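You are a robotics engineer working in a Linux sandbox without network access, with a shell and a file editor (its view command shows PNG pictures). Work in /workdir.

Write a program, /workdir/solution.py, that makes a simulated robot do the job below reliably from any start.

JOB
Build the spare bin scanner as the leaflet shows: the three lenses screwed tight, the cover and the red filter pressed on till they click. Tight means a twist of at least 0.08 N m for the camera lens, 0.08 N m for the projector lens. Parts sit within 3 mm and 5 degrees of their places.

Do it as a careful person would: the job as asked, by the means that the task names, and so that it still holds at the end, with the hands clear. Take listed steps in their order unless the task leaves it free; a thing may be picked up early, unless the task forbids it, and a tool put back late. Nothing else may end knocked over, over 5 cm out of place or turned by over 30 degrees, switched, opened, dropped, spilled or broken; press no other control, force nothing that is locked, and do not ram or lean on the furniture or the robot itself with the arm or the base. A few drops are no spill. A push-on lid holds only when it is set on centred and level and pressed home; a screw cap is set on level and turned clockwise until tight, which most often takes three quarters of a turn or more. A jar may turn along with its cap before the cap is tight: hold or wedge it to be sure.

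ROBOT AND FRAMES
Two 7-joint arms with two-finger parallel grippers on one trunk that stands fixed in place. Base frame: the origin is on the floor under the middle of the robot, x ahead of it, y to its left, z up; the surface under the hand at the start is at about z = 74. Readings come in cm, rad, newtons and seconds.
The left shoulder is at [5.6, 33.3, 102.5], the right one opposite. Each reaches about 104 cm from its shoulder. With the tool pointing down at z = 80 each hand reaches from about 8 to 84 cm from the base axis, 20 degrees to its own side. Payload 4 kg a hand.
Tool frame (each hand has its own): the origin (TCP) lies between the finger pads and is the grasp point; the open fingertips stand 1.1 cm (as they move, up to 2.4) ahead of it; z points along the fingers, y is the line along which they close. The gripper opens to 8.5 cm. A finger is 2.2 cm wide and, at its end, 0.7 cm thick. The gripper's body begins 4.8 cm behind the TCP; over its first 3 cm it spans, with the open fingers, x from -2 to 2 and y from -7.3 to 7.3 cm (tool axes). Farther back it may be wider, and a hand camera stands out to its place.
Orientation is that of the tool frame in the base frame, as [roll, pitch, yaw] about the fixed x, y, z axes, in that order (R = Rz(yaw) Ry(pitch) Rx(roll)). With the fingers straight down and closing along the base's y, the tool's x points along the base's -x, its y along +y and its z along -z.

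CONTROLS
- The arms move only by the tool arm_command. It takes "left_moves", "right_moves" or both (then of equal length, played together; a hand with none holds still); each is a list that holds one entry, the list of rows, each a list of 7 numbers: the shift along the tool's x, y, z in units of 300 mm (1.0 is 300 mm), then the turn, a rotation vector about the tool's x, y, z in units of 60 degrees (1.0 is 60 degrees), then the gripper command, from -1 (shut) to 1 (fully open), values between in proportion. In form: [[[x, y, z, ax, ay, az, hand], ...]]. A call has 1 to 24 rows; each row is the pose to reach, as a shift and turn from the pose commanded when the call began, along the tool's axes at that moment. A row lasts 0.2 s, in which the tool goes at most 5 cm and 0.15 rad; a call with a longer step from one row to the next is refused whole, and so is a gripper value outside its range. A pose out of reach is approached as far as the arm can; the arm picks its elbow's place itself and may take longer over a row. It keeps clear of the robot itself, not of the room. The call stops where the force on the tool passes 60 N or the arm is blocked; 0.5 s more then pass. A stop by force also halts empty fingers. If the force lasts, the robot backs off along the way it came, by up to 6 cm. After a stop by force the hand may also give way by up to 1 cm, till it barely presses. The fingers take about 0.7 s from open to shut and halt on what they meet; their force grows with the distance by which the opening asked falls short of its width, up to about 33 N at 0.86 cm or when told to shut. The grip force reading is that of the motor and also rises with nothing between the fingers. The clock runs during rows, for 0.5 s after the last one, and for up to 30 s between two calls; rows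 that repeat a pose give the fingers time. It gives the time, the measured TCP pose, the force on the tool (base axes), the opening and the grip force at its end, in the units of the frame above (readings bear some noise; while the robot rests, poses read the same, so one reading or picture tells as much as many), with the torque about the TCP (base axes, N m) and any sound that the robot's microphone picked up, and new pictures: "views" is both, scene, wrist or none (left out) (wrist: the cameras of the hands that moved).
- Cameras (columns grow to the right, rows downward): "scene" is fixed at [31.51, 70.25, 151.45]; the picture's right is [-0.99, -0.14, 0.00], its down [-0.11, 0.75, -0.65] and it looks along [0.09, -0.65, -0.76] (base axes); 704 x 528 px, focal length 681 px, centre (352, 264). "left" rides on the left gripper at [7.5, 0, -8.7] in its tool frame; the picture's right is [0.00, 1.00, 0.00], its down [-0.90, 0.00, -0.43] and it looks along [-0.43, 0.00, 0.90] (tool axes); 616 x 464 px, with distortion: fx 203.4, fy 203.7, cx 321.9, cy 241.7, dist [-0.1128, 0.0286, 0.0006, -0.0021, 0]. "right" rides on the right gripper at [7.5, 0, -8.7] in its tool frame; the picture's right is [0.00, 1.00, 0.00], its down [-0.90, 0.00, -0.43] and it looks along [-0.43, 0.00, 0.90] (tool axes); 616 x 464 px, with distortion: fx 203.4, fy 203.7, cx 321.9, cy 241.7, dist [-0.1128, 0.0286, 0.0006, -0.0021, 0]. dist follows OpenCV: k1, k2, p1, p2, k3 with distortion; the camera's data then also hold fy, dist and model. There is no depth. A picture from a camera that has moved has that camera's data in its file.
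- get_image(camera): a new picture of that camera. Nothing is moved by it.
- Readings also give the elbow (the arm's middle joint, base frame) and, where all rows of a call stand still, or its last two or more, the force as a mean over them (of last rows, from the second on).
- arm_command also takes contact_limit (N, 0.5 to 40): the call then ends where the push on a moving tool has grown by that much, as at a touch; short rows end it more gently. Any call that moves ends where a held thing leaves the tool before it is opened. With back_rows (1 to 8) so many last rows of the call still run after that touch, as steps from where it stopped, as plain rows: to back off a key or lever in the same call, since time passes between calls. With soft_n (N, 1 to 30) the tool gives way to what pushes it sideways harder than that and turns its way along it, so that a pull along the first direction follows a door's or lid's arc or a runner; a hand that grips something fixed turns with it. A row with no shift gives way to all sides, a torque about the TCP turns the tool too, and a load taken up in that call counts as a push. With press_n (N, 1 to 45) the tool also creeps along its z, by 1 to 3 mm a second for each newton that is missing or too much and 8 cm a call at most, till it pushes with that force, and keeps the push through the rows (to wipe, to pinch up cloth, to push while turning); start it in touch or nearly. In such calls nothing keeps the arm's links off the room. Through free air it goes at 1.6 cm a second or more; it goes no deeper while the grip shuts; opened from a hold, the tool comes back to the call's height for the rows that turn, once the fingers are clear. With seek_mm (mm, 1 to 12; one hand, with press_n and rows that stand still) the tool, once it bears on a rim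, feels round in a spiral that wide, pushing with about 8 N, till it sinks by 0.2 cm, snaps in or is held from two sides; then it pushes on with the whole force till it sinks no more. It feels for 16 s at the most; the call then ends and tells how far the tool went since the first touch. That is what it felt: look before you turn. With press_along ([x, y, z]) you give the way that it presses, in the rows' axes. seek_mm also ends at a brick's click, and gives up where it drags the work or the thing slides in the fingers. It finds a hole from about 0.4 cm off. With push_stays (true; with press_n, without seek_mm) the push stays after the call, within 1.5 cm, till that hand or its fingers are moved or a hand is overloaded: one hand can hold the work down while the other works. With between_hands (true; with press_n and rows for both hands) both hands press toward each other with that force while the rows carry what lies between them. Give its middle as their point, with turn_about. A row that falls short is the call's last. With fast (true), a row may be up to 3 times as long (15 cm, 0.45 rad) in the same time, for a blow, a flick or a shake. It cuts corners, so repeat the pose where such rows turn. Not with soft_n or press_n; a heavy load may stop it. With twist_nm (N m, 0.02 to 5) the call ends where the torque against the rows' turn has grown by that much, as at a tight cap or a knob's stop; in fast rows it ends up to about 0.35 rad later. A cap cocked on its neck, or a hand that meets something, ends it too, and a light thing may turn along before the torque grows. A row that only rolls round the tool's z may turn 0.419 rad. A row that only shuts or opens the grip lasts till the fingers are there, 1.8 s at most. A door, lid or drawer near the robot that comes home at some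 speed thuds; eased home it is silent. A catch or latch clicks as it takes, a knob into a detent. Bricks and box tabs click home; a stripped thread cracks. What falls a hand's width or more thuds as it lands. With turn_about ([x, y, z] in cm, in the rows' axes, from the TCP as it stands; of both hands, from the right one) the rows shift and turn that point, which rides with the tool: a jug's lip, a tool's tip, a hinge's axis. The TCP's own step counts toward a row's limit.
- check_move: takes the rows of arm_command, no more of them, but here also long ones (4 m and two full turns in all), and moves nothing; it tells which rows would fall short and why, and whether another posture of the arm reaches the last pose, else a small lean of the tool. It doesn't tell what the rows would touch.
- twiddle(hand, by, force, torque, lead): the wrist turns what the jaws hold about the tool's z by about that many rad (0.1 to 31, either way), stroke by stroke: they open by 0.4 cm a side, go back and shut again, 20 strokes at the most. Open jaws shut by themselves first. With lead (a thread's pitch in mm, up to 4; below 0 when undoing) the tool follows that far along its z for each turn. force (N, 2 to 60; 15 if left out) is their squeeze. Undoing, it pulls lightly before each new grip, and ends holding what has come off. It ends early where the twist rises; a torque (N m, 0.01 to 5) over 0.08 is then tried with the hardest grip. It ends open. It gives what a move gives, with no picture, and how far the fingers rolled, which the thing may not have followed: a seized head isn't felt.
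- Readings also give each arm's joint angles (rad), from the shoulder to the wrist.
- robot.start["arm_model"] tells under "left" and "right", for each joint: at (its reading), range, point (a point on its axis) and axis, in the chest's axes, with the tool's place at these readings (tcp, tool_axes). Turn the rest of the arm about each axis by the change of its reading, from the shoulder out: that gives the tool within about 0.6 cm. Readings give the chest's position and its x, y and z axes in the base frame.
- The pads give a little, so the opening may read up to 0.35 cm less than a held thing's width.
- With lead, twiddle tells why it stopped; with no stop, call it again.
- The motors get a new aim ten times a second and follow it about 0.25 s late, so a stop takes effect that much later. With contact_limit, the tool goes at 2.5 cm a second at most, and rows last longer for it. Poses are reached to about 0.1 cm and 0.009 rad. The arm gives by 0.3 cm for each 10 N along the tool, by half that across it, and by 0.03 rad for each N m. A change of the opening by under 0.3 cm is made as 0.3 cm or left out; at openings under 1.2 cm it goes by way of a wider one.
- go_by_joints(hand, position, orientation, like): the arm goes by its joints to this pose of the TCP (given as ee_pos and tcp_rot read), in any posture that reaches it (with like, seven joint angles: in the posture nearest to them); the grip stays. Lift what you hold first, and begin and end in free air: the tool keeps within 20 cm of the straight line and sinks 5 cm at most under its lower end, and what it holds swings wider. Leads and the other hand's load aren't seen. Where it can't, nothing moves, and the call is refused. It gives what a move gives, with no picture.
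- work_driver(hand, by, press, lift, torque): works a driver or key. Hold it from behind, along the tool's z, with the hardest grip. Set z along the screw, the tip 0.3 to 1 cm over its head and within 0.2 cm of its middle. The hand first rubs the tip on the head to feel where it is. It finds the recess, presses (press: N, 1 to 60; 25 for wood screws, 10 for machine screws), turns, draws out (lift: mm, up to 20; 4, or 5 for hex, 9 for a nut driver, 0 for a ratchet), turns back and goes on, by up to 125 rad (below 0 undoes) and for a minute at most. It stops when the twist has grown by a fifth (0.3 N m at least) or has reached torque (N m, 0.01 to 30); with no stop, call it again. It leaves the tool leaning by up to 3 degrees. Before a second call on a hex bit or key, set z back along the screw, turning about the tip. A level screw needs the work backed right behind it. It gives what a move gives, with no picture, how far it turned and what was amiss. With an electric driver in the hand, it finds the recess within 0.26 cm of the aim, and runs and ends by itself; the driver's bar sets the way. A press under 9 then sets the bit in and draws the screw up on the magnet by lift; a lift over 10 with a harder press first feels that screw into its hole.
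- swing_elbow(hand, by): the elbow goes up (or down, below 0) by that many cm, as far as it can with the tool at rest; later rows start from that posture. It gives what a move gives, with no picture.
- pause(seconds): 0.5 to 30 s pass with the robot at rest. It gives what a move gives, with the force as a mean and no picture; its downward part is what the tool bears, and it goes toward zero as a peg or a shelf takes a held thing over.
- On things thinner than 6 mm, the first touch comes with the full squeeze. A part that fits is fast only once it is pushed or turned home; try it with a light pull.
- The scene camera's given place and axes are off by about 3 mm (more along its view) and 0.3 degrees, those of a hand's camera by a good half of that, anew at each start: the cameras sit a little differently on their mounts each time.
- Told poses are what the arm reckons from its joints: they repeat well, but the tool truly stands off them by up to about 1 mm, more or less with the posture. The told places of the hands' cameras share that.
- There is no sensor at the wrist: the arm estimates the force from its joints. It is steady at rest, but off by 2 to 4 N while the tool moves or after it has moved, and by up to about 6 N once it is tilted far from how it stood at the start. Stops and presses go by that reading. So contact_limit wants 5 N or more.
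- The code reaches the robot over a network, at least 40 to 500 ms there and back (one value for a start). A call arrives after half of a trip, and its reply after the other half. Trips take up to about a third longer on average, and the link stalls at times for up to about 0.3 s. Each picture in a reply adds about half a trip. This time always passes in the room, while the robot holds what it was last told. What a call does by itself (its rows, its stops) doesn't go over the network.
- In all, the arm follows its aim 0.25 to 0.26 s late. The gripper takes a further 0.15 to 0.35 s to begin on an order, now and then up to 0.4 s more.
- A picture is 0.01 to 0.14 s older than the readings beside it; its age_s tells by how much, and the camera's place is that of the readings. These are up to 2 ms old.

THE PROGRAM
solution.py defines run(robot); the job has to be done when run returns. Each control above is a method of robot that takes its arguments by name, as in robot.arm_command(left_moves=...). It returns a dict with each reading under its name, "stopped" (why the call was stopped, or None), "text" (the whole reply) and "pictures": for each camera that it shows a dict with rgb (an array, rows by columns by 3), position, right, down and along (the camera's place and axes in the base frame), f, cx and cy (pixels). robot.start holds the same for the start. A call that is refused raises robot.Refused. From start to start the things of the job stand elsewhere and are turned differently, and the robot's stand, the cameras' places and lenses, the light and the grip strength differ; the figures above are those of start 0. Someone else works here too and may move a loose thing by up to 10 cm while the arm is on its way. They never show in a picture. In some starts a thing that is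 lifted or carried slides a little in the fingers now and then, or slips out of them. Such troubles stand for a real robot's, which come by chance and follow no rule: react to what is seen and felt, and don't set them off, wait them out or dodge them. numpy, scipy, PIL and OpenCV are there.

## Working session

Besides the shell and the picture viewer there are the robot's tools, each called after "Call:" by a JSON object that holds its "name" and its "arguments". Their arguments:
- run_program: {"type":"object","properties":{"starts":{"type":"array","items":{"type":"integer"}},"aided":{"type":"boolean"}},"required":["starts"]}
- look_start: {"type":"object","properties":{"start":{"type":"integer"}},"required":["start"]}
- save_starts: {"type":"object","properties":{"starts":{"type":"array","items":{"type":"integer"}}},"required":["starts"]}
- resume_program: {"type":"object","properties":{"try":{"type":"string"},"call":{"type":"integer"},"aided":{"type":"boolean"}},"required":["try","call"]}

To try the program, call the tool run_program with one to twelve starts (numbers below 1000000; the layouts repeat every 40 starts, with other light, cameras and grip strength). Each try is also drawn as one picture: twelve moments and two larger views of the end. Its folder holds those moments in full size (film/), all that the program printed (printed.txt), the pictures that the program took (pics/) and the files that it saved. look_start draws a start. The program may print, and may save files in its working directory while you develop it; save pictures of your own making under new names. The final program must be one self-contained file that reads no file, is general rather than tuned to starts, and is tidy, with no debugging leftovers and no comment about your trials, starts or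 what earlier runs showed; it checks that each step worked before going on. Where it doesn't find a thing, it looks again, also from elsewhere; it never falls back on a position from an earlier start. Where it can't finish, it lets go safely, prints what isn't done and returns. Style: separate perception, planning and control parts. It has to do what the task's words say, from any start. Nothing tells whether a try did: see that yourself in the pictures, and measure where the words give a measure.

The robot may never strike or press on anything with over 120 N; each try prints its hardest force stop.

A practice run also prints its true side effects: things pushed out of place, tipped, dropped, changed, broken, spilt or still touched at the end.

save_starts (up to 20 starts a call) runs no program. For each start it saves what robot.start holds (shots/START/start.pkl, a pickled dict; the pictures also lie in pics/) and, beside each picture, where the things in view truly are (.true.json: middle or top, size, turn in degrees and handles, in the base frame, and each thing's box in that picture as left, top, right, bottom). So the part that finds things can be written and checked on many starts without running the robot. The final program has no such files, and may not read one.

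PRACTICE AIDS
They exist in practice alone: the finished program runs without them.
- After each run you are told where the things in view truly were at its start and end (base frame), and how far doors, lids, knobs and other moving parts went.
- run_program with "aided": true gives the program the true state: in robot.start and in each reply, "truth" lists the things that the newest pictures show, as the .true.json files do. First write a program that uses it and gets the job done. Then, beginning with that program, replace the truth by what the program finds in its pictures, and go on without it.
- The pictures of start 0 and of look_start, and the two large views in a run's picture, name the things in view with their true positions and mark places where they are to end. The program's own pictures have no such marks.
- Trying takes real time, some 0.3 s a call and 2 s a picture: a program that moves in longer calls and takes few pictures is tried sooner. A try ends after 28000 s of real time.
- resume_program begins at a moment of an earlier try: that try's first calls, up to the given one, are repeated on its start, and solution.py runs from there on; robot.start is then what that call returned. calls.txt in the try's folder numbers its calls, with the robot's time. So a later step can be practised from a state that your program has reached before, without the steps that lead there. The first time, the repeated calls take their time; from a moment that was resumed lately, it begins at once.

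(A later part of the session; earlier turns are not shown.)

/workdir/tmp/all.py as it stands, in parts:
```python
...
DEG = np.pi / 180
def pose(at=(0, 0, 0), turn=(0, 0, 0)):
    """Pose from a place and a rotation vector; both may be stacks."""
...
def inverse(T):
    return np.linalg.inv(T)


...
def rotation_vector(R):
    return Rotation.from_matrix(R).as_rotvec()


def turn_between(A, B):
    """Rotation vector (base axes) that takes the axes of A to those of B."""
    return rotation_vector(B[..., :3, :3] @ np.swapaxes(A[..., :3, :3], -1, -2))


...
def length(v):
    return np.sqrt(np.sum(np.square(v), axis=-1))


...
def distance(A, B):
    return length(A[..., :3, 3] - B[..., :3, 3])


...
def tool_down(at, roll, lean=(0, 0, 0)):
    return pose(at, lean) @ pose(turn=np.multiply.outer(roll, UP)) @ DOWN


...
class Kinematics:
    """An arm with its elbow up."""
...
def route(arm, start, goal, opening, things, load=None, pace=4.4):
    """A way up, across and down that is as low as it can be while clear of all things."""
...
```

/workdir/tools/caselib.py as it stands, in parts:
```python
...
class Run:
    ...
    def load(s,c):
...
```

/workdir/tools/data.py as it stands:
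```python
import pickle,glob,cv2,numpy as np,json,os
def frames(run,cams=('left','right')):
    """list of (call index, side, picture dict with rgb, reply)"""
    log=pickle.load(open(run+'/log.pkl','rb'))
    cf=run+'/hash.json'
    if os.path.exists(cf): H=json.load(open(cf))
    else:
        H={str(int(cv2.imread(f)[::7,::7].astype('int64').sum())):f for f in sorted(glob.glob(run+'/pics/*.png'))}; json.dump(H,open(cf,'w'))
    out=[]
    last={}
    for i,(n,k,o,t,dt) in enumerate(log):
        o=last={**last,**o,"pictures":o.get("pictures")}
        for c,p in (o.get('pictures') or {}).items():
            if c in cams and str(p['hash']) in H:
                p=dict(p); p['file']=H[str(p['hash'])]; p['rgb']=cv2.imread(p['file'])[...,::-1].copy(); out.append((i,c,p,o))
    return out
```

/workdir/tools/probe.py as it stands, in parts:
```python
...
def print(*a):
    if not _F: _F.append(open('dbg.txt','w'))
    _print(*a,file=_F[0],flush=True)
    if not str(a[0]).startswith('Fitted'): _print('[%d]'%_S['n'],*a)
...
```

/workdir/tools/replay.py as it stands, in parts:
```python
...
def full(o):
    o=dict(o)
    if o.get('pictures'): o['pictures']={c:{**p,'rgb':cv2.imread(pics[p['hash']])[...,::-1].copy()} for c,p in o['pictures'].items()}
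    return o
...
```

```bash
cd /workdir; cat src/60_control.py
```

```text
# ======================================================================
# Control: one hand
# ======================================================================

class Setback(Exception):
    """Something did not go as planned."""


class Stuck(Exception):
    """The job cannot go on."""


class Lost(Setback):
    """A part is not where it should be; it was last known in this pose."""

    def __init__(self, why, part):
        super().__init__(f'the {part.shape.name} {why}')
        self.part = part


class Hand:
    def __init__(self, robot, side, readings):
        self.robot, self.side, self.readings = robot, side, readings
        chest = pose(readings['chest position'])
        chest[:3, :3] = np.transpose(readings['chest axes'])
        self.arm, self.camera = Kinematics(readings['arm_model'][side], chest), Camera()
        self.aim, self.opening = self.tool, FULL_OPENING        # as last commanded
        self.load, self.width = None, 0.0                       # the held part, in the tool frame
        self.clicked = False                                    # something snapped home since the last grip

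    @property
    def tool(self):
        turn = Rotation.from_euler('xyz', self.readings[f'{self.side}_tcp_rot']).as_rotvec()
        return pose(self.readings[f'{self.side}_ee_pos'], turn)

    @property
    def gap(self):
        return self.readings[f'{self.side}_finger_gap']

    @property
    def held(self):
        """The pose of the held part."""
        return self.tool @ self.load.pose

    def view(self, reply):
        return View(reply['pictures'][self.side], self.tool, self.gap, self.camera)

    def call(self, control, **arguments):
        try:
            reply = getattr(self.robot, control)(**arguments)
        except self.robot.Refused as refusal:
            raise Setback(f'{control} was refused: {refusal}') from refusal
        self.readings.update(reply)
        self.clicked |= 'snap' in str(reply.get('heard'))
        return reply

    def command(self, poses, **options):
        """One call that takes the tool through these poses."""
        steps = inverse(self.aim) @ poses
        grip = np.full(len(poses), np.clip(2 * self.opening / FULL_OPENING - 1, -1, 1))
        rows = np.c_[steps[:, :3, 3] / 30, rotation_vector(steps[:, :3, :3]) / (60 * DEG), grip]
        reply = self.call('arm_command', **{f'{self.side}_moves': [rows.tolist()]}, **options)
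        self.aim = poses[-1] if not reply['stopped'] and self.is_at(poses[-1], 0.18, 0.016) else self.tool
        if self.load and ('left the tool' in str(reply['stopped']) or self.gap < max(self.width - 1.2, 0.1)):
            part = Thing(self.load.shape, self.held)
            self.let_go()
            raise Lost('slipped out of the fingers', part)
        return reply

    def is_at(self, goal, within, angle):
        return distance(self.tool, goal) < within and length(turn_between(self.tool, goal)) < angle

    def expect(self, goal, within, angle):
        if not self.is_at(goal, within, angle):
            raise Setback(f'the {self.side} hand did not get where it was sent')

    def still(self, rows, **options):
        return self.command(np.tile(self.aim, (rows, 1, 1)), **options)

    def follow(self, poses, look=False):
        """Moves through free air; with look, gives the view from the end."""
        poses = np.concatenate([poses, poses[-1:]]) if look else poses
        for chunk in np.array_split(poses, -(-len(poses) // 22)):
            last = look and len(poses) == len(chunk)
            poses = poses[len(chunk):]
            reply = self.command(chunk, **({'views': 'wrist'} if last else {}))
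            if reply['stopped']:
                raise Setback(reply['stopped'])
            self.expect(chunk[-1], 3.0, 0.12)
        return self.view(reply) if look else None

    def move(self, goal, look=False, pace=2.5):
        return self.follow(straight(self.aim, goal, pace), look)

    def travel(self, goal, things, look=False):
        opening = self.width if self.load else max(self.opening, self.gap)
        view = self.follow(route(self.arm, self.aim, goal, opening, things, self.load), look)
        if not self.is_at(goal, 0.6, 0.04):
            view = self.move(goal, look)
        self.expect(goal, 0.6, 0.04)
        return view

    def creep(self, goal, enough, by_way_of=None, limit=8.0, pace=0.5):
        """Moves slowly toward a pose until something is felt; true if it got near enough."""
        poses = straight(self.aim, goal, pace)
        if by_way_of is not None:
            poses = np.concatenate([straight(self.aim, by_way_of, 0.8), straight(by_way_of, goal, pace)])
        for _ in range(4):                                      # the force reading is rough while the arm moves
            before = self.tool
            self.command(poses[:24], contact_limit=limit)
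            if distance(self.tool, goal) < enough or distance(self.tool, before) < 0.25:
                break
            poses = straight(self.aim, goal, min(pace, 0.25))
        return distance(self.tool, goal) < enough

    def settle(self, goal, lever):
        """Goes up, across and down to a pose near by, rolled so exactly that a point on this lever is within half a mm."""
        top, over = (shifted(T, UP * max(other[2, 3] - T[2, 3], 0)) for T, other in ((self.aim, goal), (goal, self.aim)))
        self.follow(np.concatenate([straight(self.aim, top, 1.5), straight(top, over, 2.0), straight(over, goal, 1.5)]))
        for _ in range(4):
            miss = turn_between(self.tool, goal)
            if abs(miss[2]) * lever < 0.05:
                break
            aim = shifted(turned(self.aim, 0.8 * miss), (goal - self.aim)[:3, 3])
            self.command(np.array([aim @ pose((0, 0, -0.4), (0, 0, 0.03)), aim]))   # the arm ignores very small steps
        self.expect(goal, 0.4, 0.04)

    def press(self, force):
        """Presses straight down."""
        self.still(9, press_n=force, press_along=(-self.aim[2, :3]).tolist())
        self.aim = shifted(self.tool, -0.05 * force * UP)       # the arm gave by so much

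    def set_fingers(self, opening):
        self.opening = opening
        aim = self.aim
        self.still(3)
        self.aim = aim

    def grip(self, shape, hold, width, give):
        """Shuts the fingers on a part of this width."""
        self.set_fingers(0.0)
        if not -give < self.gap - width < 0.28 or self.gap < 0.1:
            raise Lost('is not between the fingers as it should be', Thing(shape, self.tool @ hold))
        self.load, self.width, self.clicked = Thing(shape, hold), self.gap, False

    def let_go(self):
        self.load = None
        self.set_fingers(min(max(self.gap + SLACK, 1.3), FULL_OPENING))

    def back_off(self, by=4.0, look=False):
        return self.move(backed(self.tool, by), look, pace=2.0)

    def lift(self, by):
        self.move(shifted(self.tool, by * UP), pace=1.5)

    def lift_clear(self, height):
        """Lifts the held part, unless its lowest point is already this high."""
        by = height - apply(self.held, self.load.shape.corners)[:, 2].min()
        if by > 0.3:
            self.lift(by)

    def turn_screw(self, by, torque):
        """Turns what stands between the fingers by one stroke and lets go; true if the twist was reached."""
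        reply = self.call('twiddle', hand=self.side, by=by, torque=torque, lead=1.0, force=25)
        self.aim, self.opening, self.load = self.tool, self.gap, None
        return 'torque asked' in str(reply['stopped'])

    def is_wound_up(self):
        """Whether the arm has got into quite another posture than the one that the plans reckon with."""
        return np.abs(self.arm.solve(self.tool[None])[0][0] - self.readings[f'{self.side}_joint angles']).max() > 1.5

    def unwind(self, goal):
        """Goes by its joints to a pose in free air, with the elbow up."""
        like = self.arm.solve(goal[None])[0][0]
        self.call('go_by_joints', hand=self.side, position=goal[:3, 3].tolist(), like=like.tolist(),
                  orientation=Rotation.from_matrix(goal[:3, :3]).as_euler('xyz').tolist())
        self.aim = self.tool
```

```bash
cd /workdir; cat src/70_job.py
```

```text
# ======================================================================
# The job
# ======================================================================

@dataclass(frozen=True)
class Step:
    """A part, and the place of its foot in the chassis."""
    shape: Shape
    along: float
    height: float
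    rim: float                                  # the foot is felt to meet the rim of its seat this far above that place
    entered: float                              # and has found its way in when it is less than this far above it


STEPS = (                                       # in the leaflet's order; the marks tell the cards' slots
    Step(GREEN_CARD, None, 1.0, 1.15, 0.7),
    Step(BLUE_CARD, None, 1.0, 1.15, 0.7),
    Step(CAMERA_MODULE, -11.0, 1.0, 1.15, 0.7),
    Step(CAMERA_MODULE, 11.0, 1.0, 1.15, 0.7),
    Step(PROJECTOR_MODULE, -2.5, 1.0, 1.15, 0.7),
    Step(HEAT_SINK, 2.93, 1.0, 1.15, 0.7),
    Step(COVER, 0.0, 1.6, 0.5, 0.34),
    Step(CAMERA_LENS, -11.0, 4.25, 0.4, 0.7),
    Step(CAMERA_LENS, 11.0, 4.25, 0.4, 0.7),
    Step(PROJECTOR_LENS, -2.5, 4.25, 0.4, 0.7),
    Step(FILTER, -2.5, 7.55, 0.5, 0.34),
)
TIGHT = 0.16                                    # N m: twice what is asked
CLEAR = 80.5                                    # a held part is above all loose things at this height
ATTEMPTS = 24                                   # looks, moves and setbacks allowed for one step

# Where a part is tried beside its seat: along the fingers' width, in which its hold is less sure, and across it.
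NUDGES = 0.17 * np.array([(0, 0), (1, 0), (-1, 0), (0, 0), (0, 1), (0, -1), (2, 0), (-2, 0), (0, 0),
                          (1, 1), (-1, -1), (1, -1), (-1, 1), (3, 0), (-3, 0), (4, 0), (-4, 0)])


class Job:
    def __init__(self, robot):
        readings = dict(robot.start)
        self.hands = {side: Hand(robot, side, readings) for side in ('left', 'right')}
        self.planner = Planner({side: hand.arm for side, hand in self.hands.items()})
        self.world = World([step.shape for step in STEPS], [Thing(SHOULDER, pose(hand.arm.shoulder)) for hand in self.hands.values()])
        self.first_views = [hand.view(robot.start) for hand in self.hands.values()]
        self.surveys, self.done = 0, []

    # ---- the hands take turns

    def use(self, side):
        """The hand on this side, once the other one is out of the way."""
        if self.planner.busy not in (None, side):
            self.park(self.hands[self.planner.busy])
        self.planner.busy = side
        return self.hands[side]

    def park(self, hand):
        sign = hand.arm.sign
        hand.travel(tool_down((36, 48 * sign, 98), sign * np.pi / 2), self.world.things())

    def look_from(self, hand, tools):
        views = []
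        for tool in tools:
            try:
                views.append(hand.travel(tool, self.world.things(), look=True))
            except Setback as setback:
                if isinstance(setback, Lost):
                    raise
                print(f'One view is left out: {setback}.')
        return views

    def look_round(self, point, count=3, height=12.0):
        """Views of a point from several sides, by the hand that is at work if it can get there."""
        busy = self.hands[self.planner.busy]
        near = point[1] * busy.arm.sign > -12 or busy.load
        hand = busy if near else self.use('left' if point[1] > 0 else 'right')
        if not hand.load:
            hand.opening = FULL_OPENING
        opening, aside = (hand.width, 6.0) if hand.load else (FULL_OPENING, 10.0)
        tools = viewpoints(hand.arm, point, opening, self.world.things(), hand.load, height, aside)
        return self.look_from(hand, spread_out(hand.arm, hand.aim, tools, count))

    # ---- finding things

    def get_ready(self):
        """Brings both arms to an easy posture, finds the kit board and learns about the cameras."""
        for hand in sorted(self.hands.values(), key=lambda hand: -hand.tool[1, 3] * hand.arm.sign):
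            hand.unwind(tool_down((42, 32 * hand.arm.sign, 100), hand.arm.sign * np.pi / 2))
        views = self.first_views
        for x, y, z in ((42, 30, 100), (34, 26, 106), (50, 24, 108)):
            for hand in self.hands.values():
                views += self.look_from(hand, [tool_down((x, y * hand.arm.sign, z), hand.arm.sign * np.pi / 2)])
            if self.world.find_board(views):
                break
        else:
            raise Setback('the kit board was not found')
        self.park(self.hands['right'])
        views = {side: self.overview(self.use(side)) for side in self.hands}
        wide = views['left'] + views['right']
        for side, hand in self.hands.items():
            hand.camera.grey = board_grey(views[side])
        self.world.find_board(wide)
        self.world.find_surroundings(wide)
        if not self.world.find_scanner(wide):
            self.survey()
        for side in ('right', 'left'):
            self.calibrate(self.use(side), views[side])
        self.world.find_board(wide)
        self.world.search(wide, self.world.board.middle, (25, 42))

    def overview(self, hand):
        """Views of the hand's half of the table, each time from other places."""
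        sign, (x, y, _) = hand.arm.sign, self.world.board.middle
        dx, dy, dz = ((0, 0, 0), (3, 6, -2), (-3, -4, -3))[self.surveys % 3]
        places = np.array([(x + i + dx, y + (j + dy) * sign, 95 + dz) for i, j in ((-9, 34), (10, 34), (10, 12), (-9, 12))])
        hand.opening = FULL_OPENING
        return self.look_from(hand, within_reach(hand.arm, tool_down(places, sign * np.pi / 2)))

    def calibrate(self, hand, wide):
        for _ in range(2):
            scanner = self.world.scanner
            tools = viewpoints(hand.arm, scanner.middle + (0, 4 * hand.arm.sign, 0), FULL_OPENING, self.world.things(), height=11)
            close = self.look_from(hand, spread_out(hand.arm, hand.aim, tools, 3))
            if close and (self.world.check_scanner(close[-1]) or self.world.find_scanner(close[-2:])):
                scanner = self.world.scanner
                showing = [view for view in wide + close if judge(CHASSIS, scanner.pose[None], [view])[1][0] > 0.3]
                if sum(view in showing for view in close) > 1:
                    scanner.pose = calibrate(CHASSIS, scanner.pose, showing)
                    self.world.read_marks(close)
                    return
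            self.survey()
        raise Setback('the chassis was not seen well enough')

    def survey(self):
        """Looks over the whole table again."""
        self.surveys += 1
        sides = sorted(self.hands, key=lambda side: side != self.planner.busy)
        views = [view for side in sides for view in self.overview(self.use(side))]
        self.world.find_board(views)
        if not self.world.find_scanner(views) and self.world.scanner is None:
            raise Setback('the chassis was not found')
        self.world.search(views, self.world.board.middle, (28, 50))

    def search_near(self, part, seat):
        """Looks for the missing parts round the place where one was last known; it may have fallen into its seat."""
        place = np.r_[part.middle[:2], BOARD_TOP + 1]
        hints = [Thing(part.shape, seat)] if length((seat[:3, 3] - place)[:2]) < 5 + part.shape.size.max() / 2 else []
        if part.shape is COVER:
            hints.append(Thing(COVER, flat_pose(*place[:2], BOARD_TOP, yaw_of(part.pose))))
        views = self.look_round(place, height=14)
        if views:
            self.world.search(views, place, (15, 15), hints)

    def find_scanner_again(self):
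        before = self.world.scanner.pose
        self.world.find_scanner(self.look_round(self.world.scanner.middle, height=17))
        if distance(before, self.world.scanner.pose) > 0.4:
            raise Setback('the scanner has moved')

    def choose_part(self, shape, seat):
        """A loose part of this shape: one that lies on the scanner, else an upright one near the seat."""
        for _ in range(4):
            parts = [part for part in self.world.loose if part.shape is shape]
            if parts:
                return min(parts, key=lambda part: length(part.middle - seat[:3, 3]) + 50 * tilt_of(part.pose)
                           - 200 * (self.world.scanner.clearance(part.middle) < 2.5))
            self.survey()
        raise Stuck(f'no {shape.name} was found')

    def study(self, part):
        if not self.world.study(part, self.look_round(part.middle, height=10)):
            raise Lost('is not where it seemed to be', part)

    # ---- moving parts

    def take(self, move):
        """Grips a part; false if a close look showed that the grasp needs to be planned anew."""
        hand, part, grasp = self.use(move.grasp.side), move.part, move.grasp
        planned, hand.opening = grasp.tool(part.pose), grasp.opening
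        with self.planner.trying(hand.side, planned):
            view = hand.travel(backed(planned, HOVER), self.world.things(), look=True)
        if not self.world.check_part(part, [view]):
            self.world.loose.remove(part)
            raise Lost('is no longer where it was', part)
        tool = grasp.tool(part.pose)
        if room(tool[None], grasp.opening, self.world.things(but=part))[0] < -0.1 or length(turn_between(tool, planned)) > 0.2:
            return False
        self.world.loose.remove(part)
        with self.planner.trying(hand.side, tool):
            if not hand.creep(shifted(tool, -grasp.sink * UP), 0.4 + grasp.sink, backed(tool, HOVER - 1.5)):
                raise Lost('could not be reached', part)
            hand.grip(part.shape, shifted(grasp.hold, (inverse(hand.tool) @ tool)[:3, 3] * (1, 0, 1)), grasp.width, grasp.give)
        return True

    def set_down(self, hand, target):
        """Leaves the held part on a free spot."""
        shape, tool = hand.load.shape, target @ inverse(hand.load.pose)
        with self.planner.trying(hand.side, tool):
            hand.travel(shifted(tool, 4.0 * UP), self.world.things())
            hand.creep(shifted(tool, -0.5 * UP), 0.75, limit=6.0, pace=0.3)
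            if hand.held[2, 3] > target[2, 3] + 1.3:
                raise Lost('met something on its way down', Thing(shape, target))
        self.world.loose.append(Thing(shape, target, resting=False))
        hand.let_go()
        hand.back_off(HOVER)

    def put_away(self, hand):
        """Sets the held part down wherever there is room."""
        hand.lift_clear(CLEAR)
        move = self.planner.set_aside(Thing(hand.load.shape, hand.held), [self.grasp_of(hand)], self.world.things())
        if move is None:
            raise Stuck(f'there is no place to put the {hand.load.shape.name} down')
        self.set_down(hand, move.target)

    @staticmethod
    def grasp_of(hand):
        return Grasp(hand.load.pose, hand.width, True, side=hand.side)

    # ---- fitting parts

    def line_up(self, hand, step, seat):
        """Holds the part over its seat (scanner frame) and looks at the scanner from there; false if it is not seen well."""
        over = self.world.scanner.pose @ seat
        over[2, 3] = max(over[2, 3] + step.rim + 1.8, self.world.scanner_top() + 1.3)
        if step.shape is COVER:                 # it would hide the chassis
            over = shifted(over, over[:3, 1] * np.copysign(7.0, (inverse(over) @ hand.held)[1, 3]))
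        view = hand.travel(over @ inverse(hand.load.pose), self.world.things(), look=True)
        return self.world.check_scanner(view, hand.load)

    def lower(self, hand, step, target):
        """Lowers the held part toward a pose till it touches; gives how far above that pose it is."""
        hand.settle(shifted(target, UP * (step.rim + 0.9)) @ inverse(hand.load.pose), step.shape.size.max() / 2)
        hand.creep(shifted(hand.aim, UP * (target[2, 3] - 0.5 - (hand.aim @ hand.load.pose)[2, 3])), step.entered + 0.5,
                   limit=6.0, pace=0.15)
        return hand.held[2, 3] - target[2, 3]

    def insert(self, hand, step, seat):
        """Lowers the held part into its seat, at need a little to each side; false if it does not go in."""
        if not self.line_up(hand, step, seat):
            self.find_scanner_again()
            self.line_up(hand, step, seat)
        for nudge in NUDGES @ unit(hand.aim[:3, :2].T * (1, 1, 0)):
            for twist in np.array([0, 0.11, -0.11]) / step.shape.size.max():
                height = self.lower(hand, step, shifted(self.world.scanner.pose @ seat @ pose(turn=twist * UP), nudge))
                if height < step.entered:
                    return True
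                if height > step.rim + 0.1:     # it has slid down in the fingers
                    hand.load.pose = inverse(hand.tool) @ shifted(hand.held, UP * (step.rim - height))
                if not twist and height > step.rim - 0.1:
                    break                       # only a part that has nearly gone in is worth a twist
        return False

    def fit(self, hand, step, target):
        """Takes the held part to its seat and leaves it there."""
        seat = inverse(self.world.scanner.pose) @ target
        if not self.insert(hand, step, seat):
            hand.lift_clear(self.world.scanner_top() + 1.3)
            self.find_scanner_again()
            self.put_away(hand)
            raise Setback(f'the {step.shape.name} did not go into its seat')
        self.secure(hand, step, self.world.scanner.pose @ seat)

    def secure(self, hand, step, target):
        """Makes sure of the part that the hand holds in its seat."""
        work = self.screw_tight if step.shape in LENSES else self.press_home if step.shape in (COVER, FILTER) else self.leave
        part = Thing(step.shape, target, placed=True)
        self.world.loose.append(part)
        sure = work(hand, part)
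        self.world.loose.remove(part)
        if not sure:
            raise Lost('is not home in its seat', part)
        self.world.note_fitted(part)
        self.done.append(step)
        self.get_clear(hand)

    def leave(self, hand, part):
        """Lets go of a part that only stands in its seat; true if it is then seen there."""
        hand.let_go()
        view = hand.back_off(6.5, look=True)
        if part.shape not in CARDS and self.world.plainly_seated(part, view):
            return True
        return self.world.best_seen_seated(part, self.look_round(part.middle, height=10))

    def press_home(self, hand, part):
        """Presses a part on till it clicks: by the grip, or else with the fingertips on its top."""
        hand.load = None
        for force in (24, 29):
            if not hand.clicked:
                hand.press(force)
        hand.let_go()
        opening, along = (2.7, 0.0) if part.shape is FILTER else (0.0, 0.8)
        over = tool_down(apply(part.pose, (along, 0, part.shape.size[2] + fingertip(opening) + 1.2)), yaw_of(hand.aim @ DOWN))
        for force in (32, 44):
            if not hand.clicked:
                hand.settle(over, 0.0)
                hand.set_fingers(opening)
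                hand.press(force)
        return hand.clicked

    def screw_tight(self, hand, lens):
        """Turns a lens that stands in its socket till two strokes in a row have met the twist."""
        centred = tool_down(apply(lens.pose, UP * (1.5 + fingertip(hand.width))), yaw_of(hand.aim @ DOWN))
        if length((hand.tool - centred)[:2, 3]) > 0.12 or lean_of(hand.tool) > 1.5 * DEG:
            hand.let_go()
            hand.move(centred)
        stops = 0
        for by in [np.pi / 2] + [STROKE] * 15:  # after a quarter turn the next grip centres the lens
            stops = stops + 1 if hand.turn_screw(by, TIGHT) else 0
            if stops == 2:
                return True
            hand.move(centred)
        return False

    # ---- the steps

    def seats(self, step):
        along = self.world.slots[step.shape] if step.along is None else step.along
        count = step.shape.symmetry or 12
        return self.world.scanner.pose @ pose((along, 0, step.height), np.outer(np.arange(count) * 2 * np.pi / count, UP))

    def advance(self, step):
        """Takes one look or makes one move toward a step's end."""
        hand, seats = self.hands[self.planner.busy], self.seats(step)
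        if hand.load:
            part = Thing(hand.load.shape, hand.held)
            move = part.shape is step.shape and self.planner.to_seat(part, [self.grasp_of(hand)], seats, self.world.things())
            return self.fit(hand, step, move.target) if move else self.put_away(hand)
        part = self.choose_part(step.shape, seats[0])
        if not well_known(part):
            return self.study(part)
        movable = [other for other in self.world.loose if other is not part and other.shape not in CARDS]
        move = self.planner.next_move(part, seats, self.world.things(but=part), movable)
        if move is None:
            self.world.loose.remove(part)
            raise Lost('cannot be gripped as it seems to lie', part)
        if not well_known(move.part):
            return self.study(move.part)
        if not self.take(move):
            return None
        hand = self.hands[move.grasp.side]
        if move.part.placed and move.final:
            return self.secure(hand, step, move.part.pose)
        hand.lift(3.0)
        return self.fit(hand, step, move.target) if move.final else self.set_down(hand, move.target)

    def get_clear(self, hand):
        if hand.load:
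            hand.lift_clear(CLEAR)
            return
        if hand.opening == 0 and hand.gap > 0.1:
            hand.let_go()
        if hand.tool[2, 3] < 86:
            hand.back_off(5.0)

    @staticmethod
    def ease_up(hand):
        """Brings an arm that has wound itself up back to the posture that the plans reckon with."""
        if hand.is_wound_up():
            for _ in range(4):
                with contextlib.suppress(Setback):
                    if hand.tool[2, 3] < 93:
                        hand.lift(97 - hand.tool[2, 3])
            hand.unwind(tool_down(hand.tool[:3, 3], hand.arm.bearing(hand.tool[:3, 3]) + hand.arm.sign * np.pi / 2))

    def recover(self, step, setback):
        """Gets the hand clear after a setback, and looks for what was lost."""
        hand = self.hands[self.planner.busy]
        self.ease_up(hand)
        self.get_clear(hand)
        if isinstance(setback, Lost):
            self.search_near(setback.part, self.seats(step)[0] if setback.part.shape is step.shape else setback.part.pose)

    def do(self, step):
        setback = None
        for _ in range(ATTEMPTS):
            try:
                if setback:
                    self.recover(step, setback)
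                setback = None
                if step not in self.done:
                    self.advance(step)
                if step in self.done:
                    return
            except Setback as trouble:
                print(f'Setback: {trouble}.')
                setback = trouble
        raise Stuck(f'the {step.shape.name} could not be fitted')

    def finish(self):
        """Puts down what is still held and takes the hands clear."""
        for hand in self.hands.values():
            for action in (self.put_away, self.lower_and_let_go) if hand.load else ():
                with contextlib.suppress(Setback, Stuck):
                    if hand.load:
                        action(hand)
            with contextlib.suppress(Setback):
                if hand.side == self.planner.busy:
                    hand.back_off()
                    self.park(hand)

    def lower_and_let_go(self, hand):
        spots = free_spots(self.world.things(), hand.held[:3, 3], CAMERA_MODULE)
        if len(spots):
            hand.travel(shifted(hand.aim, spots[0, :3] + 6 * UP - hand.held[:3, 3]), self.world.things())
        hand.press(6)
        hand.let_go()


def run(robot):
    job = Job(robot)
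    try:
        job.get_ready()
        for step in STEPS:
            job.do(step)
            print(f'Fitted: {step.shape.name}.')
    except (Setback, Stuck) as trouble:
        print(f'Stopped: {trouble}.')
    finally:
        job.finish()
        left = [step.shape.name for step in STEPS if step not in job.done]
        print('Not done: ' + ', '.join(left) + '.' if left else 'The scanner is built.')
```

```bash
cd /workdir; cat tools/probe.py tools/cases.py tools/drop.py tools/guard.py tools/caselib.py tools/show.sh; grep -n "refused" runs/014_*/dbg.txt | cut -c1-400 | head
```

```text
# ---- development probes ----
np.set_printoptions(precision=2,suppress=True,linewidth=200)
_N={'camera module':CAMERA_MODULE,'projector module':PROJECTOR_MODULE,'heat sink':HEAT_SINK,'green circuit card':GREEN_CARD,'blue circuit card':BLUE_CARD,'camera lens':CAMERA_LENS,'projector lens':PROJECTOR_LENS,'lens filter':FILTER,'scanner cover':COVER,'scanner chassis':CHASSIS}
_S={'r':{}, 'n':0}
import time as _t
_F=[]
_print=print
def print(*a):
    if not _F: _F.append(open('dbg.txt','w'))
    _print(*a,file=_F[0],flush=True)
    if not str(a[0]).startswith('Fitted'): _print('[%d]'%_S['n'],*a)
def _say(*a):
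    if not _F: _F.append(open('dbg.txt','w'))
    _print('   [%d t%.0f c%.0f]'%(_S['n'],_S['r'].get('time',0),_t.process_time()),*a,file=_F[0],flush=True)
def _tr(shape,at):
    shape=CHASSIS if shape is SCANNER else shape
    c=[t for t in _S['r'].get('truth',[]) if _N.get(t['name']) is shape]
    if not c: return ''
    t=min(c,key=lambda t:length(np.array(t['centre'])-at))
    return 'TRUE %s yaw %s tilt %s d %s'%(t['centre'],t.get('yaw'),t.get('tilt'),(at-np.array(t['centre'])))
def _d(t): return '%s %s yaw %.1f tilt %.0f share %.2f%s%s'%(t.shape.name,t.middle,yaw_of(t.pose)/DEG,tilt_of(t.pose)/DEG,t.share,'' if t.resting else ' free',' studied' if t.views else '')
def _wrap(owner,name,after):
    f=getattr(owner,name) if not isinstance(owner,dict) else owner[name]
    def g(*a,**k):
        r=f(*a,**k)
        try: after(r,*a,**k)
        except Exception as e: print('probe',name,repr(e))
        return r
    owner.__setitem__(name,g) if isinstance(owner,dict) else setattr(owner,name,g)
def _call(r,h,control,**k):
    _S['r']=h.readings; _S['n']+=1
    x=[l[:200] for l in r['text'].split('\n') if not l.startswith(('left_','right_','chest','time','left joints','right joints','truth'))]
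    if x or control!='arm_command': _say(h.side,control,{a:b for a,b in k.items() if a in('press_n','seek_mm','by','contact_limit')},x,h.tool[:3,3],'gap',h.gap)
_wrap(Hand,'call',_call)
_wrap(Hand,'press',lambda r,h,f:_say('press',f,h.clicked,'tool',h.tool[:3,3],'F',h.readings[h.side+'_contact_force'],'gap',h.gap))
_wrap(Hand,'creep',lambda r,h,g,*a,**k:_say('creep',r,'left %.2f'%distance(h.tool,g),'tool',h.tool[:3,3],'F',h.readings[h.side+'_contact_force']))
_wrap(Job,'lower',lambda r,j,h,s,t:_say('LOWER %.2f'%r,s.shape.name,'off',(h.held-t)[:2,3],'yaw %.1f'%(turn_between(t,h.held)[2]/DEG)))
_wrap(Hand,'grip',lambda r,h,s,hold,w,g:_say('grip',s.name,h.gap,w,'tool',h.tool[:3,3]))
_seen=[]
def _srch(r,w,*a):
    for t in w.loose:
        if t not in _seen: _seen.append(t); _say('loose',_d(t),_tr(t.shape,t.middle))
    _say('missing',[s.name for s in w.missing()])
_wrap(World,'search',_srch)
_last={}
_wrap(globals(),'closer_fit',lambda r,*a:_last.update(fit=r))
_wrap(globals(),'fit_part',lambda r,*a:_last.update(part=r))
_wrap(World,'study',lambda r,w,p,v:_say('study',r,len(v),'->',_d(w.loose[-1]) if r else _last.get('part') and _d(_last['part']),_tr(p.shape,(w.loose[-1] if r else p).middle)))
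_wrap(World,'find_scanner',lambda r,w,v:_say('find_scanner',r,w.scanner and _d(w.scanner)))
_wrap(World,'find_board',lambda r,w,v:_say('find_board',r,w.board and _d(w.board)))
_wrap(World,'read_marks',lambda r,w,v:_say('marks',list(w.slots.values()),_d(w.scanner),'mount',v[0].source.mount[:3,3],rotation_vector(v[0].source.mount[:3,:3])*1000))
_wrap(World,'check_scanner',lambda r,w,v,l=None:_say('check_scanner',r,'%.2f'%_last['fit'][1],_d(w.scanner),_tr(CHASSIS,w.scanner.middle)))
_wrap(World,'check_part',lambda r,w,p,v:len(v)==1 and _say('check_part',r,_d(p),_tr(p.shape,p.middle)))
_wrap(World,'plainly_seated',lambda r,w,p,v:_say('plainly_seated',r,p.shape.name,'share %.2f'%_last['fit'][1],'off',apply(_last['fit'][0],p.shape.middle)-p.middle,'tilt %.1f'%(tilt_of(_last['fit'][0])/DEG),_tr(p.shape,p.middle)))
_wrap(World,'best_seen_seated',lambda r,w,p,v:_say('best_seen_seated',r,len(v),_last['part'] and _d(_last['part']),'off',_last['part'] and _last['part'].middle-p.middle,_tr(p.shape,p.middle)))
def _take(f):
    def g(j,m):
        tp,tt=m.grasp.tool(m.part.pose),m.grasp.tool(m.target)
        _say('PLAN',_d(m.part),m.grasp.side,'final' if m.final else 'via %s tilt %.0f'%(m.target[:3,3].round(0),tilt_of(m.target)/DEG),'lean %.0f->%.0f'%(lean_of(tp)/DEG,lean_of(tt)/DEG),'w %.1f/%.1f'%(m.grasp.width,m.grasp.opening),'merit %.2f'%m.grasp.merit)
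        return f(j,m)
    return g
Job.take=_take(Job.take)
MAX_CALLS=900; MAX_WALL=3000

# ---- dump of perception cases (development) ----
import pickle as _pk
_CASES=[]
def _plain(t): return t and dict(name=t.shape.name,pose=t.pose.copy(),boxes=t.shape.boxes if t.shape.name=='shirt' else None,share=t.share,resting=t.resting,placed=t.placed,views=[_vid(v) for v in t.views])
def _vid(v): return int(v.rgb[::7,::7].astype('int64').sum())
def _dump(name):
    f=getattr(World,name)
    def g(w,*a):
        args=[_plain(x) if isinstance(x,Thing) else [_vid(v) if isinstance(v,View) else _plain(v) for v in x] if isinstance(x,list) else x for x in a]
        vs=[v for x in a if isinstance(x,list) for v in x if isinstance(v,View)]
        _CASES.append(dict(kind=name,n=_S['n'],args=args,board=_plain(w.board),scanner=_plain(w.scanner),fixed=[_plain(t) for t in w.fixed],loose=[_plain(t) for t in w.loose],
            fitted=[_plain(t) for t in w.fitted],needed=[s.name for s in w.needed],slots=list(w.slots.values()),cams={_vid(v):(v.source.mount.copy(),v.source.grey.copy()) for v in vs}))
        _pk.dump(_CASES,open('cases.pkl','wb'))
        return f(w,*a)
    setattr(World,name,g)
for _n in ('search','study','best_seen_seated'): _dump(_n)

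# ---- forced drops (development) ----
_D={}
_travel=Hand.travel
def _dropping(h,goal,things,look=False):
    if 'rng' not in _D:
        _D['rng']=np.random.default_rng(int(h.readings['time']*1000)+int(abs(h.tool[0,3])*100))
        _D['left']={s.name:int(_D['rng'].uniform()<p) for s,p in ((GREEN_CARD,.25),(BLUE_CARD,.25),(CAMERA_MODULE,.4),(PROJECTOR_MODULE,.4),(HEAT_SINK,.4),(COVER,.5),(CAMERA_LENS,.4),(PROJECTOR_LENS,.4),(FILTER,1))}
        _say('DROPS',[k for k,v in _D['left'].items() if v])
    if h.load and _D['left'].get(h.load.shape.name,0)>0:
        _D['left'][h.load.shape.name]-=1
        rng=_D['rng']
        way=route(h.arm,h.aim,goal,h.width,things,h.load)
        k=max(1,int(len(way)*rng.uniform(0.15,1.0)))
        h.follow(way[:k])
        if h.load.shape is FILTER and rng.uniform()<0.7:
            h.move(shifted(h.aim,5*UP)@pose(turn=(0,0.7,0)))
        load,h.load=h.load,None
        h.set_fingers(min(h.width+1.0,8.5)); h.still(2)
        part=Thing(load.shape,h.tool@load.pose)
        _say('FORCED DROP',load.shape.name,part.middle)
        raise Lost('slipped out of the fingers (forced)',part)
    return _travel(h,goal,things,look)
Hand.travel=_dropping

# ---- development harness ----
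import time as _time, pickle as _pickle, signal as _signal, traceback as _tb
class _Stop(BaseException): pass
class _Guard:
    def __init__(s,robot,max_calls,max_wall):
        s._r=robot; s.start=robot.start; s.Refused=robot.Refused; s.log=[]; s.t0=_time.time(); s.mc=max_calls; s.mw=max_wall; s.wall=0
        s.log.append(('start',{},s._strip(robot.start),0,0))
    def _strip(s,o):
        o=dict(o)
        if o.get('pictures'):
            o['pictures']={c:{**{k:v for k,v in p.items() if k!='rgb'},'hash':int(p['rgb'][::7,::7].astype('int64').sum())} for c,p in o['pictures'].items()}
        return o
    def __getattr__(s,name):
        f=getattr(s._r,name)
        def call(**k):
            t=_time.time()
            if len(s.log)>s.mc or t-s.t0>s.mw: raise _Stop()
            o=f(**k); s.wall+=_time.time()-t
            s.log.append((name,k,s._strip(o),t-s.t0,_time.time()-t)); return o
        return call
_inner=run
def run(robot):
    g=_Guard(robot,MAX_CALLS,MAX_WALL)
    def alarm(*a): raise _Stop()
    try: _signal.signal(_signal.SIGALRM,alarm); _signal.alarm(int(MAX_WALL+60))
    except Exception: pass
    try: _inner(g)
    except _Stop: print('WATCHDOG'); _tb.print_exc(limit=-6)
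    except Exception: print('CRASH'); print(_tb.format_exc())
    finally:
        try: _signal.alarm(0)
        except Exception: pass
        _pickle.dump(g.log,open('log.pkl','wb'))
        print('wall %.0f s, in calls %.0f s, calls %d, began %.0f'%(_time.time()-g.t0,g.wall,len(g.log),g.t0%10000))
exec(open('/workdir/tools/lib.py').read())
SH={s.name:s for s in (BOARD,CHASSIS,SCANNER,COVER,BASKET,LEAFLET,SHOULDER,GREEN_CARD,BLUE_CARD,CAMERA_MODULE,PROJECTOR_MODULE,HEAT_SINK,CAMERA_LENS,PROJECTOR_LENS,FILTER)}
def d(t): return t and '%s %s yaw %.1f tilt %.0f share %.2f%s'%(t.shape.name,t.middle.round(2),yaw_of(t.pose)/DEG,tilt_of(t.pose)/DEG,t.share,'' if t.resting else ' free')
class Run:
    def __init__(s,name):
        s.name=name; s.cases=pickle.load(open('/workdir/runs/%s/cases.pkl'%name,'rb'))
        s.V,s.M=loadviews('/workdir/runs/'+name); s.by={int(v.rgb[::7,::7].astype('int64').sum()):v for v in s.V}
        for c in s.cases:
            for h,(m,g) in c['cams'].items():
                if h in s.by: s.by[h].source.mount[:]=m; s.by[h].source.grey=g
    def thing(s,p):
        if not p: return None
        return Thing(SH.get(p['name']) or Shape('shirt',2.0).solid(*p['boxes'][0]),p['pose'].copy(),p['share'],p['resting'],tuple(s.by[h] for h in p['views']),p['placed'])
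    def load(s,c):
        W=World([SH[n] for n in c['needed']],[s.thing(p) for p in c['fixed']])
        W.board,W.scanner=s.thing(c['board']),s.thing(c['scanner']); W.loose=[s.thing(p) for p in c['loose']]; W.fitted=[s.thing(p) for p in c['fitted']]
        W.slots=dict(zip(CARDS,c['slots']))
        args=[]
        for x in c['args']:
            if isinstance(x,dict):
                t=s.thing(x); x=next((u for u in W.loose if np.allclose(u.pose,t.pose)),t)
            elif isinstance(x,list): x=[s.by[y] if isinstance(y,int) else s.thing(y) for y in x]
            args.append(x)
        return W,args
    def truth(s,shape,at,n):
        """nearest true place of this shape, seen at about call n"""
        for lo,hi in ((n-3,n),(n-12,n),(n-12,n+6),(0,n)):
            c=[t for v in s.V if lo<=v.i<=hi for t in v.o.get('truth',[]) if NAMES.get(t['name']) is shape]
            if c: return min(c[::-1],key=lambda t:round(length(np.array(t['centre'])-at),0))
def verdict(R,p,n):
    t=R.truth(p.shape,p.middle,n)
    if not t: return '?'
    e=length(np.array(t['centre'])-p.middle); dt=abs(t['tilt']-tilt_of(p.pose)/DEG)
    return ('ok  ' if e<0.6 and dt<12 else 'near' if e<2.5 else 'BAD ')+' %s | true %s tilt %s'%(d(p),t['centre'],t['tilt'])
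def test(name,kinds=('search',),lo=25,hi=10**6,most=99,only=None):
    R=Run(name); k=0
    for c in R.cases:
        if c['kind'] in kinds and lo<=c['n']<=hi and k<most:
            W,a=R.load(c); t0=time.process_time(); before=list(W.loose)
            if only and c['kind']!='search' and a[0].shape not in only: continue
            k+=1; r=getattr(W,c['kind'])(*a)
            new=[p for p in W.loose if p not in before] if c['kind']=='search' else W.loose[-1:] if r and c['kind']=='study' else []
            head='%s %3d %s %.0fs'%(name[-2:],c['n'],c['kind'][:6],time.process_time()-t0)
            for p in new: print(head,verdict(R,p,c['n']),flush=True)
            if c['kind']=='search' and W.missing(): print(head,'MISSING',[s.name for s in W.missing()],flush=True)
            if c['kind']!='search' and not r: print(head,'FALSE',verdict(R,a[0],c['n']),flush=True)
if __name__=='__main__':
    for a in sys.argv[2:]:
        x=a.split(':'); test(x[0] if '_' in x[0] else '014_start'+x[0],sys.argv[1].split(','),*map(int,x[1:]))
#!/bin/bash
# show.sh run from to [exclude-regex]
sed -e 's/  */ /g' -e "s/; the commanded pose.*\]\( \[\)/']\1/" -e 's/gap \([0-9.]*\) q \[.*/g\1/' -e 's/ c[0-9]*\]/]/' -e 's/the force on the tool changed by as much as was asked/CONTACT/' -e 's/ arm_command//' -e 's/ hand)/)/' -e 's/share /s/' -e 's/stopped in row/row/' runs/$1/dbg.txt | awk -v a=$2 -v b=$3 '{ if (match($0,/^ \[[0-9]+ t/)) { n=substr($1,2)+0 } if (n>=a && n<=b) print }' | grep -v "marks\|find_board\|${4:-zzzz}" | cut -c1-230
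runs/014_start68/dbg.txt:228:Setback: arm_command was refused: row 5 steps farther than a row can; nothing moved.
runs/014_start68/dbg.txt:230:Setback: arm_command was refused: row 5 steps farther than a row can; nothing moved.
```

```bash
cd /workdir; cat tools/lib.py; tools/show.sh 014_start68 272 290; grep -h "out of reach\|fell short\|falls short\|blocked\|robot itself\|clear of" runs/01[34]_*/dbg.txt | sed -e 's/^ *\[[^]]*\]//' | cut -c1-220 | sort | uniq -c | sort -rn | head -20
```

```text
import glob,sys,pickle,time,os
os.environ['OPENBLAS_NUM_THREADS']='1'
sys.path.insert(0,'/workdir/tools')
exec(compile(''.join(open(f).read() for f in sorted(glob.glob('/workdir/src/*.py'))),'/workdir/tmp/all.py','exec'))
open('/workdir/tmp/all.py','w').write(''.join(open(f).read() for f in sorted(glob.glob('/workdir/src/*.py'))))
from data import frames
np.set_printoptions(precision=3,suppress=True,linewidth=160)
def toolpose(o,s):
    T=pose(o[s+'_ee_pos']); T[:3,:3]=Rotation.from_euler('xyz',o[s+'_tcp_rot']).as_matrix(); return T
def loadviews(run):
    M={'left':Camera(),'right':Camera()}; out=[]
    for i,s,p,o in frames(run):
        v=View(p,toolpose(o,s),o[s+'_finger_gap'],M[s]); v.side=s; v.i=i; v.o=o; v.file=p['file']; out.append(v)
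    return out,M
def truth(views,first=True):
    T={}
    for v in views:
        for t in v.o.get('truth',[]):
            if 'yaw' in t: T.setdefault(t['name'],{}).setdefault(tuple(t['centre']),t)
    return {k:list(v.values()) for k,v in T.items()}
def tpose(t): return flat_pose(*t['centre'][:2],t['foot_top_z'][0],t['yaw']*DEG)
def draw(view,things,sc=3,box=None,half=None,mask=False):
    im=view.rgb[...,::-1].copy()
    if mask: im[view.clear==0]=im[view.clear==0]//2+np.uint8([90,0,90])
    if half:
        c=view.project(apply(things[0][1],things[0][0].middle)).astype(int); c=np.clip(c,half,np.array([616,464])-half); box=(c[0]-half,c[1]-half,c[0]+half,c[1]+half)
    box=box or (0,0,616,464)
    im=cv2.resize(im[box[1]:box[3],box[0]:box[2]],None,fx=sc,fy=sc,interpolation=cv2.INTER_CUBIC)
    for sh,T in things:
        t=Traces(sh,T[None],view)
        for uv,w,s in zip(t.uv[0],t.weight[0],t.support()[0]):
            if w>0: cv2.circle(im,tuple(int(x) for x in np.round((uv-box[:2]+0.5)*sc-0.5)),1,(0,255,0) if s>0.42 else (255,0,255),-1)
    return im
def sheet(ims,cols,f='tmp/a.png'):
    ims=list(ims)
    while len(ims)%cols: ims.append(ims[0]*0)
    cv2.imwrite(f,np.vstack([np.hstack(ims[r:r+cols]) for r in range(0,len(ims),cols)]))

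RUNS=['runs/007_start%d'%i for i in(12,23,26)]+['runs/008_start%d'%i for i in(0,1,10,11,14,28)]
def prepared(run):
    V,M=loadviews(run); T=truth(V); ch=tpose(T['scanner chassis'][-1]); S=[v for v in V if v.i>0 and v.tool[2,3]>93]
    for s in M:
        M[s].grey=board_grey([v for v in S if v.side==s])
        calibrate(CHASSIS,ch,[v for v in V if v.side==s and v.i>0 and v.tool[2,3]>85.5])
    return V,T,S
NAMES={'camera module':CAMERA_MODULE,'projector module':PROJECTOR_MODULE,'heat sink':HEAT_SINK,'green circuit card':GREEN_CARD,'blue circuit card':BLUE_CARD,'camera lens':CAMERA_LENS,'projector lens':PROJECTOR_LENS,'lens filter':FILTER,'scanner cover':COVER}
 [273 t972] right twiddle {'by': 2.6} ['fingers rolled: 1.606', 'strokes: 3', 'stopped: the twist at the wrist rose to the torque asked for'] [47.65 1.83 83.04] gap 5.04
 [275 t987] right twiddle {'by': 2.6} ['fingers rolled: 0.052', 'strokes: 2', 'stopped: the twist at the wrist rose to the torque asked for'] [47.69 1.9 83.1 ] gap 4.96
Fitted: projector lens.
 [279 t998] study True 3 -> filter [23.59 -7.92 75.36] yaw 1.8 tilt 29 s0.81 free studied TRUE [23.6, -7.9, 75.4] yaw 117.0 tilt 28 d [-0.01 -0.02 -0.04]
 [279 t998] PLAN filter [23.59 -7.92 75.36] yaw 0.2 tilt 29 s0.81 free studied left final lean 29->0 w 3.5/5.5 merit 1.35
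Setback: was refused: row 5 steps farther than a row can; nothing moved.
 [280 t1003] PLAN filter [23.59 -7.92 75.36] yaw 0.2 tilt 29 s0.81 free studied left final lean 29->0 w 3.5/5.5 merit 1.30
Setback: was refused: row 5 steps farther than a row can; nothing moved.
 [280 t1003] PLAN filter [23.59 -7.92 75.36] yaw 0.2 tilt 29 s0.81 free studied left final lean 29->0 w 3.5/5.5 merit 1.30
 [281 t1009] check_part True filter [23.59 -7.91 75.38] yaw 0.2 tilt 27 s0.61 free studied TRUE [23.6, -7.9, 75.4] yaw 117.0 tilt 28 d [-0.01 -0.01 -0.02]
 [282 t1012] creep True left 0.05 tool [22.54 -7.93 77.49] F [-0.3, -0.9, 2.4]
 [283 t1014] grip filter 3.44 3.5 tool [22.54 -7.92 77.49]
 [287 t1021] left {} ['heard: thud'] [32.36 -4.12 94.49] gap 4.45
 [288 t1022] FORCED DROP filter [31.42 -4.53 92.37]
Setback: the filter slipped out of the fingers (forced).
     21  left arm_command {} ["left hand out of reach, approached as far as the arm can: row 1 (row 1: the arm would meet the robot's body; short by 1.7 cm and 0.0 rad)"] [16.83 -8.42 85.89] gap 5.05
      2 Setback: stopped in row 3 (right hand): the arm was blocked (hand on something outside); the commanded pose is now the measured one.
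      1  right arm_command {} ['stops so far: 2', 'stopped in row 3 (right hand): the arm was blocked (hand on something outside); the commanded pose is now the measured one'] [53.1 10.4 84.9] gap 2.91
      1  right arm_command {} ['stops so far: 1', 'stopped in row 3 (right hand): the arm was blocked (hand on something outside); the commanded pose is now the measured one'] [53.08 10.52 84.92] gap 2.96
      1  left arm_command {} ['left hand out of reach, approached as far as the arm can: row 4 (row 4: joint 6, 7 at its end (1 is at the shoulder); short by 1.3 cm and 0.0 rad)'] [62.91 18.3  93.23] gap 8.48
      1  left arm_command {} ['left hand out of reach, approached as far as the arm can: row 3 (row 3: joint 6, 7 at its end (1 is at the shoulder); short by 1.3 cm and 0.0 rad)'] [62.78 18.51 95.69] gap 8.48
      1  left arm_command {} ['left hand out of reach, approached as far as the arm can: row 2 (row 2: joint 6, 7 at its end (1 is at the shoulder); short by 0.8 cm and 0.017 rad)'] [63.11 18.27 89.45] gap 8.48
      1  left arm_command {} ['left hand out of reach, approached as far as the arm can: row 12 (row 12: joint 7 at its end (1 is at the shoulder); short by 0.3 cm and 0.14 rad)'] [63.1  18.3  87.57] gap 8.48
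      1  left arm_command {} ["left hand out of reach, approached as far as the arm can: row 7 (row 7: the arm would meet the robot's body; short by 0.6 cm and 0.157 rad)"] [16.82 -8.41 85.88] gap 5.05
      1  left arm_command {} ["left hand out of reach, approached as far as the arm can: row 15 (row 15: the arm would meet the robot's body; short by 1.0 cm and 0.017 rad)"] [37.2  -9.09 85.38] gap 5.96
      1  left arm_command {} ["left hand out of reach, approached as far as the arm can: row 1 (row 1: the arm would meet the robot's body; short by 2.0 cm and 0.0 rad)"] [16.83 -8.42 85.89] gap 5.05
```

```bash
cd /workdir; cat > tmp/e1.py <<'E'
exec(open('/workdir/tools/lib.py').read())
import glob
L=pickle.load(open('runs/014_start68/log.pkl','rb'))
st=L[0][2]
chest=pose(st['chest position']); chest[:3,:3]=np.transpose(st['chest axes'])
arm=Kinematics(st['arm_model']['left'],chest)
rng=np.random.default_rng(0)
worst=[]
for i in range(300):
    def rnd():
        a=rng.uniform(0,6.3); 
        return tool_down((rng.uniform(25,65),rng.uniform(-20,50),rng.uniform(80,95)),rng.uniform(-3,3),rng.choice([0,0.5,0.8])*np.array([np.cos(a),np.sin(a),0]))
    s,g=rnd(),rnd()
    P=route(arm,s,g,3,[])
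    aim=s; m=[0,0,0]
    for ch in np.array_split(P,-(-len(P)//22)):
        steps=inverse(aim)@ch
        rv=np.vstack([[0,0,0],rotation_vector(steps[:,:3,:3])]); full=np.concatenate([aim[None],ch])
        m=np.maximum(m,[distance(full[1:],full[:-1]).max(),length(turn_between(full[1:],full[:-1])).max(),length(np.diff(rv,axis=0)).max()])
        aim=ch[-1]
    worst.append(m)
worst=np.array(worst); print(np.percentile(worst,[50,90,99,100],axis=0))
# largest accepted in logs
m=np.zeros(3)
for f in glob.glob('runs/014_*/log.pkl'):
    for c in pickle.load(open(f,'rb'))[1:]:
        if c[0]=='arm_command':
            r=np.array(c[1].get('left_moves',c[1].get('right_moves'))[0]); r=np.vstack([np.zeros(7),r])
            P=pose(r[:,:3]*30,r[:,3:6]*60*DEG)
            m=np.maximum(m,[distance(P[1:],P[:-1]).max(),length(turn_between(P[1:],P[:-1])).max(),length(np.diff(r[:,3:6]*60*DEG,axis=0)).max()])
print(m)
E
python3 tmp/e1.py
```

```text
[[2.    0.109 0.11 ]
 [3.991 0.129 0.13 ]
 [4.    0.139 0.139]
 [4.555 0.14  0.14 ]]
[4.936 0.14  0.14 ]
```

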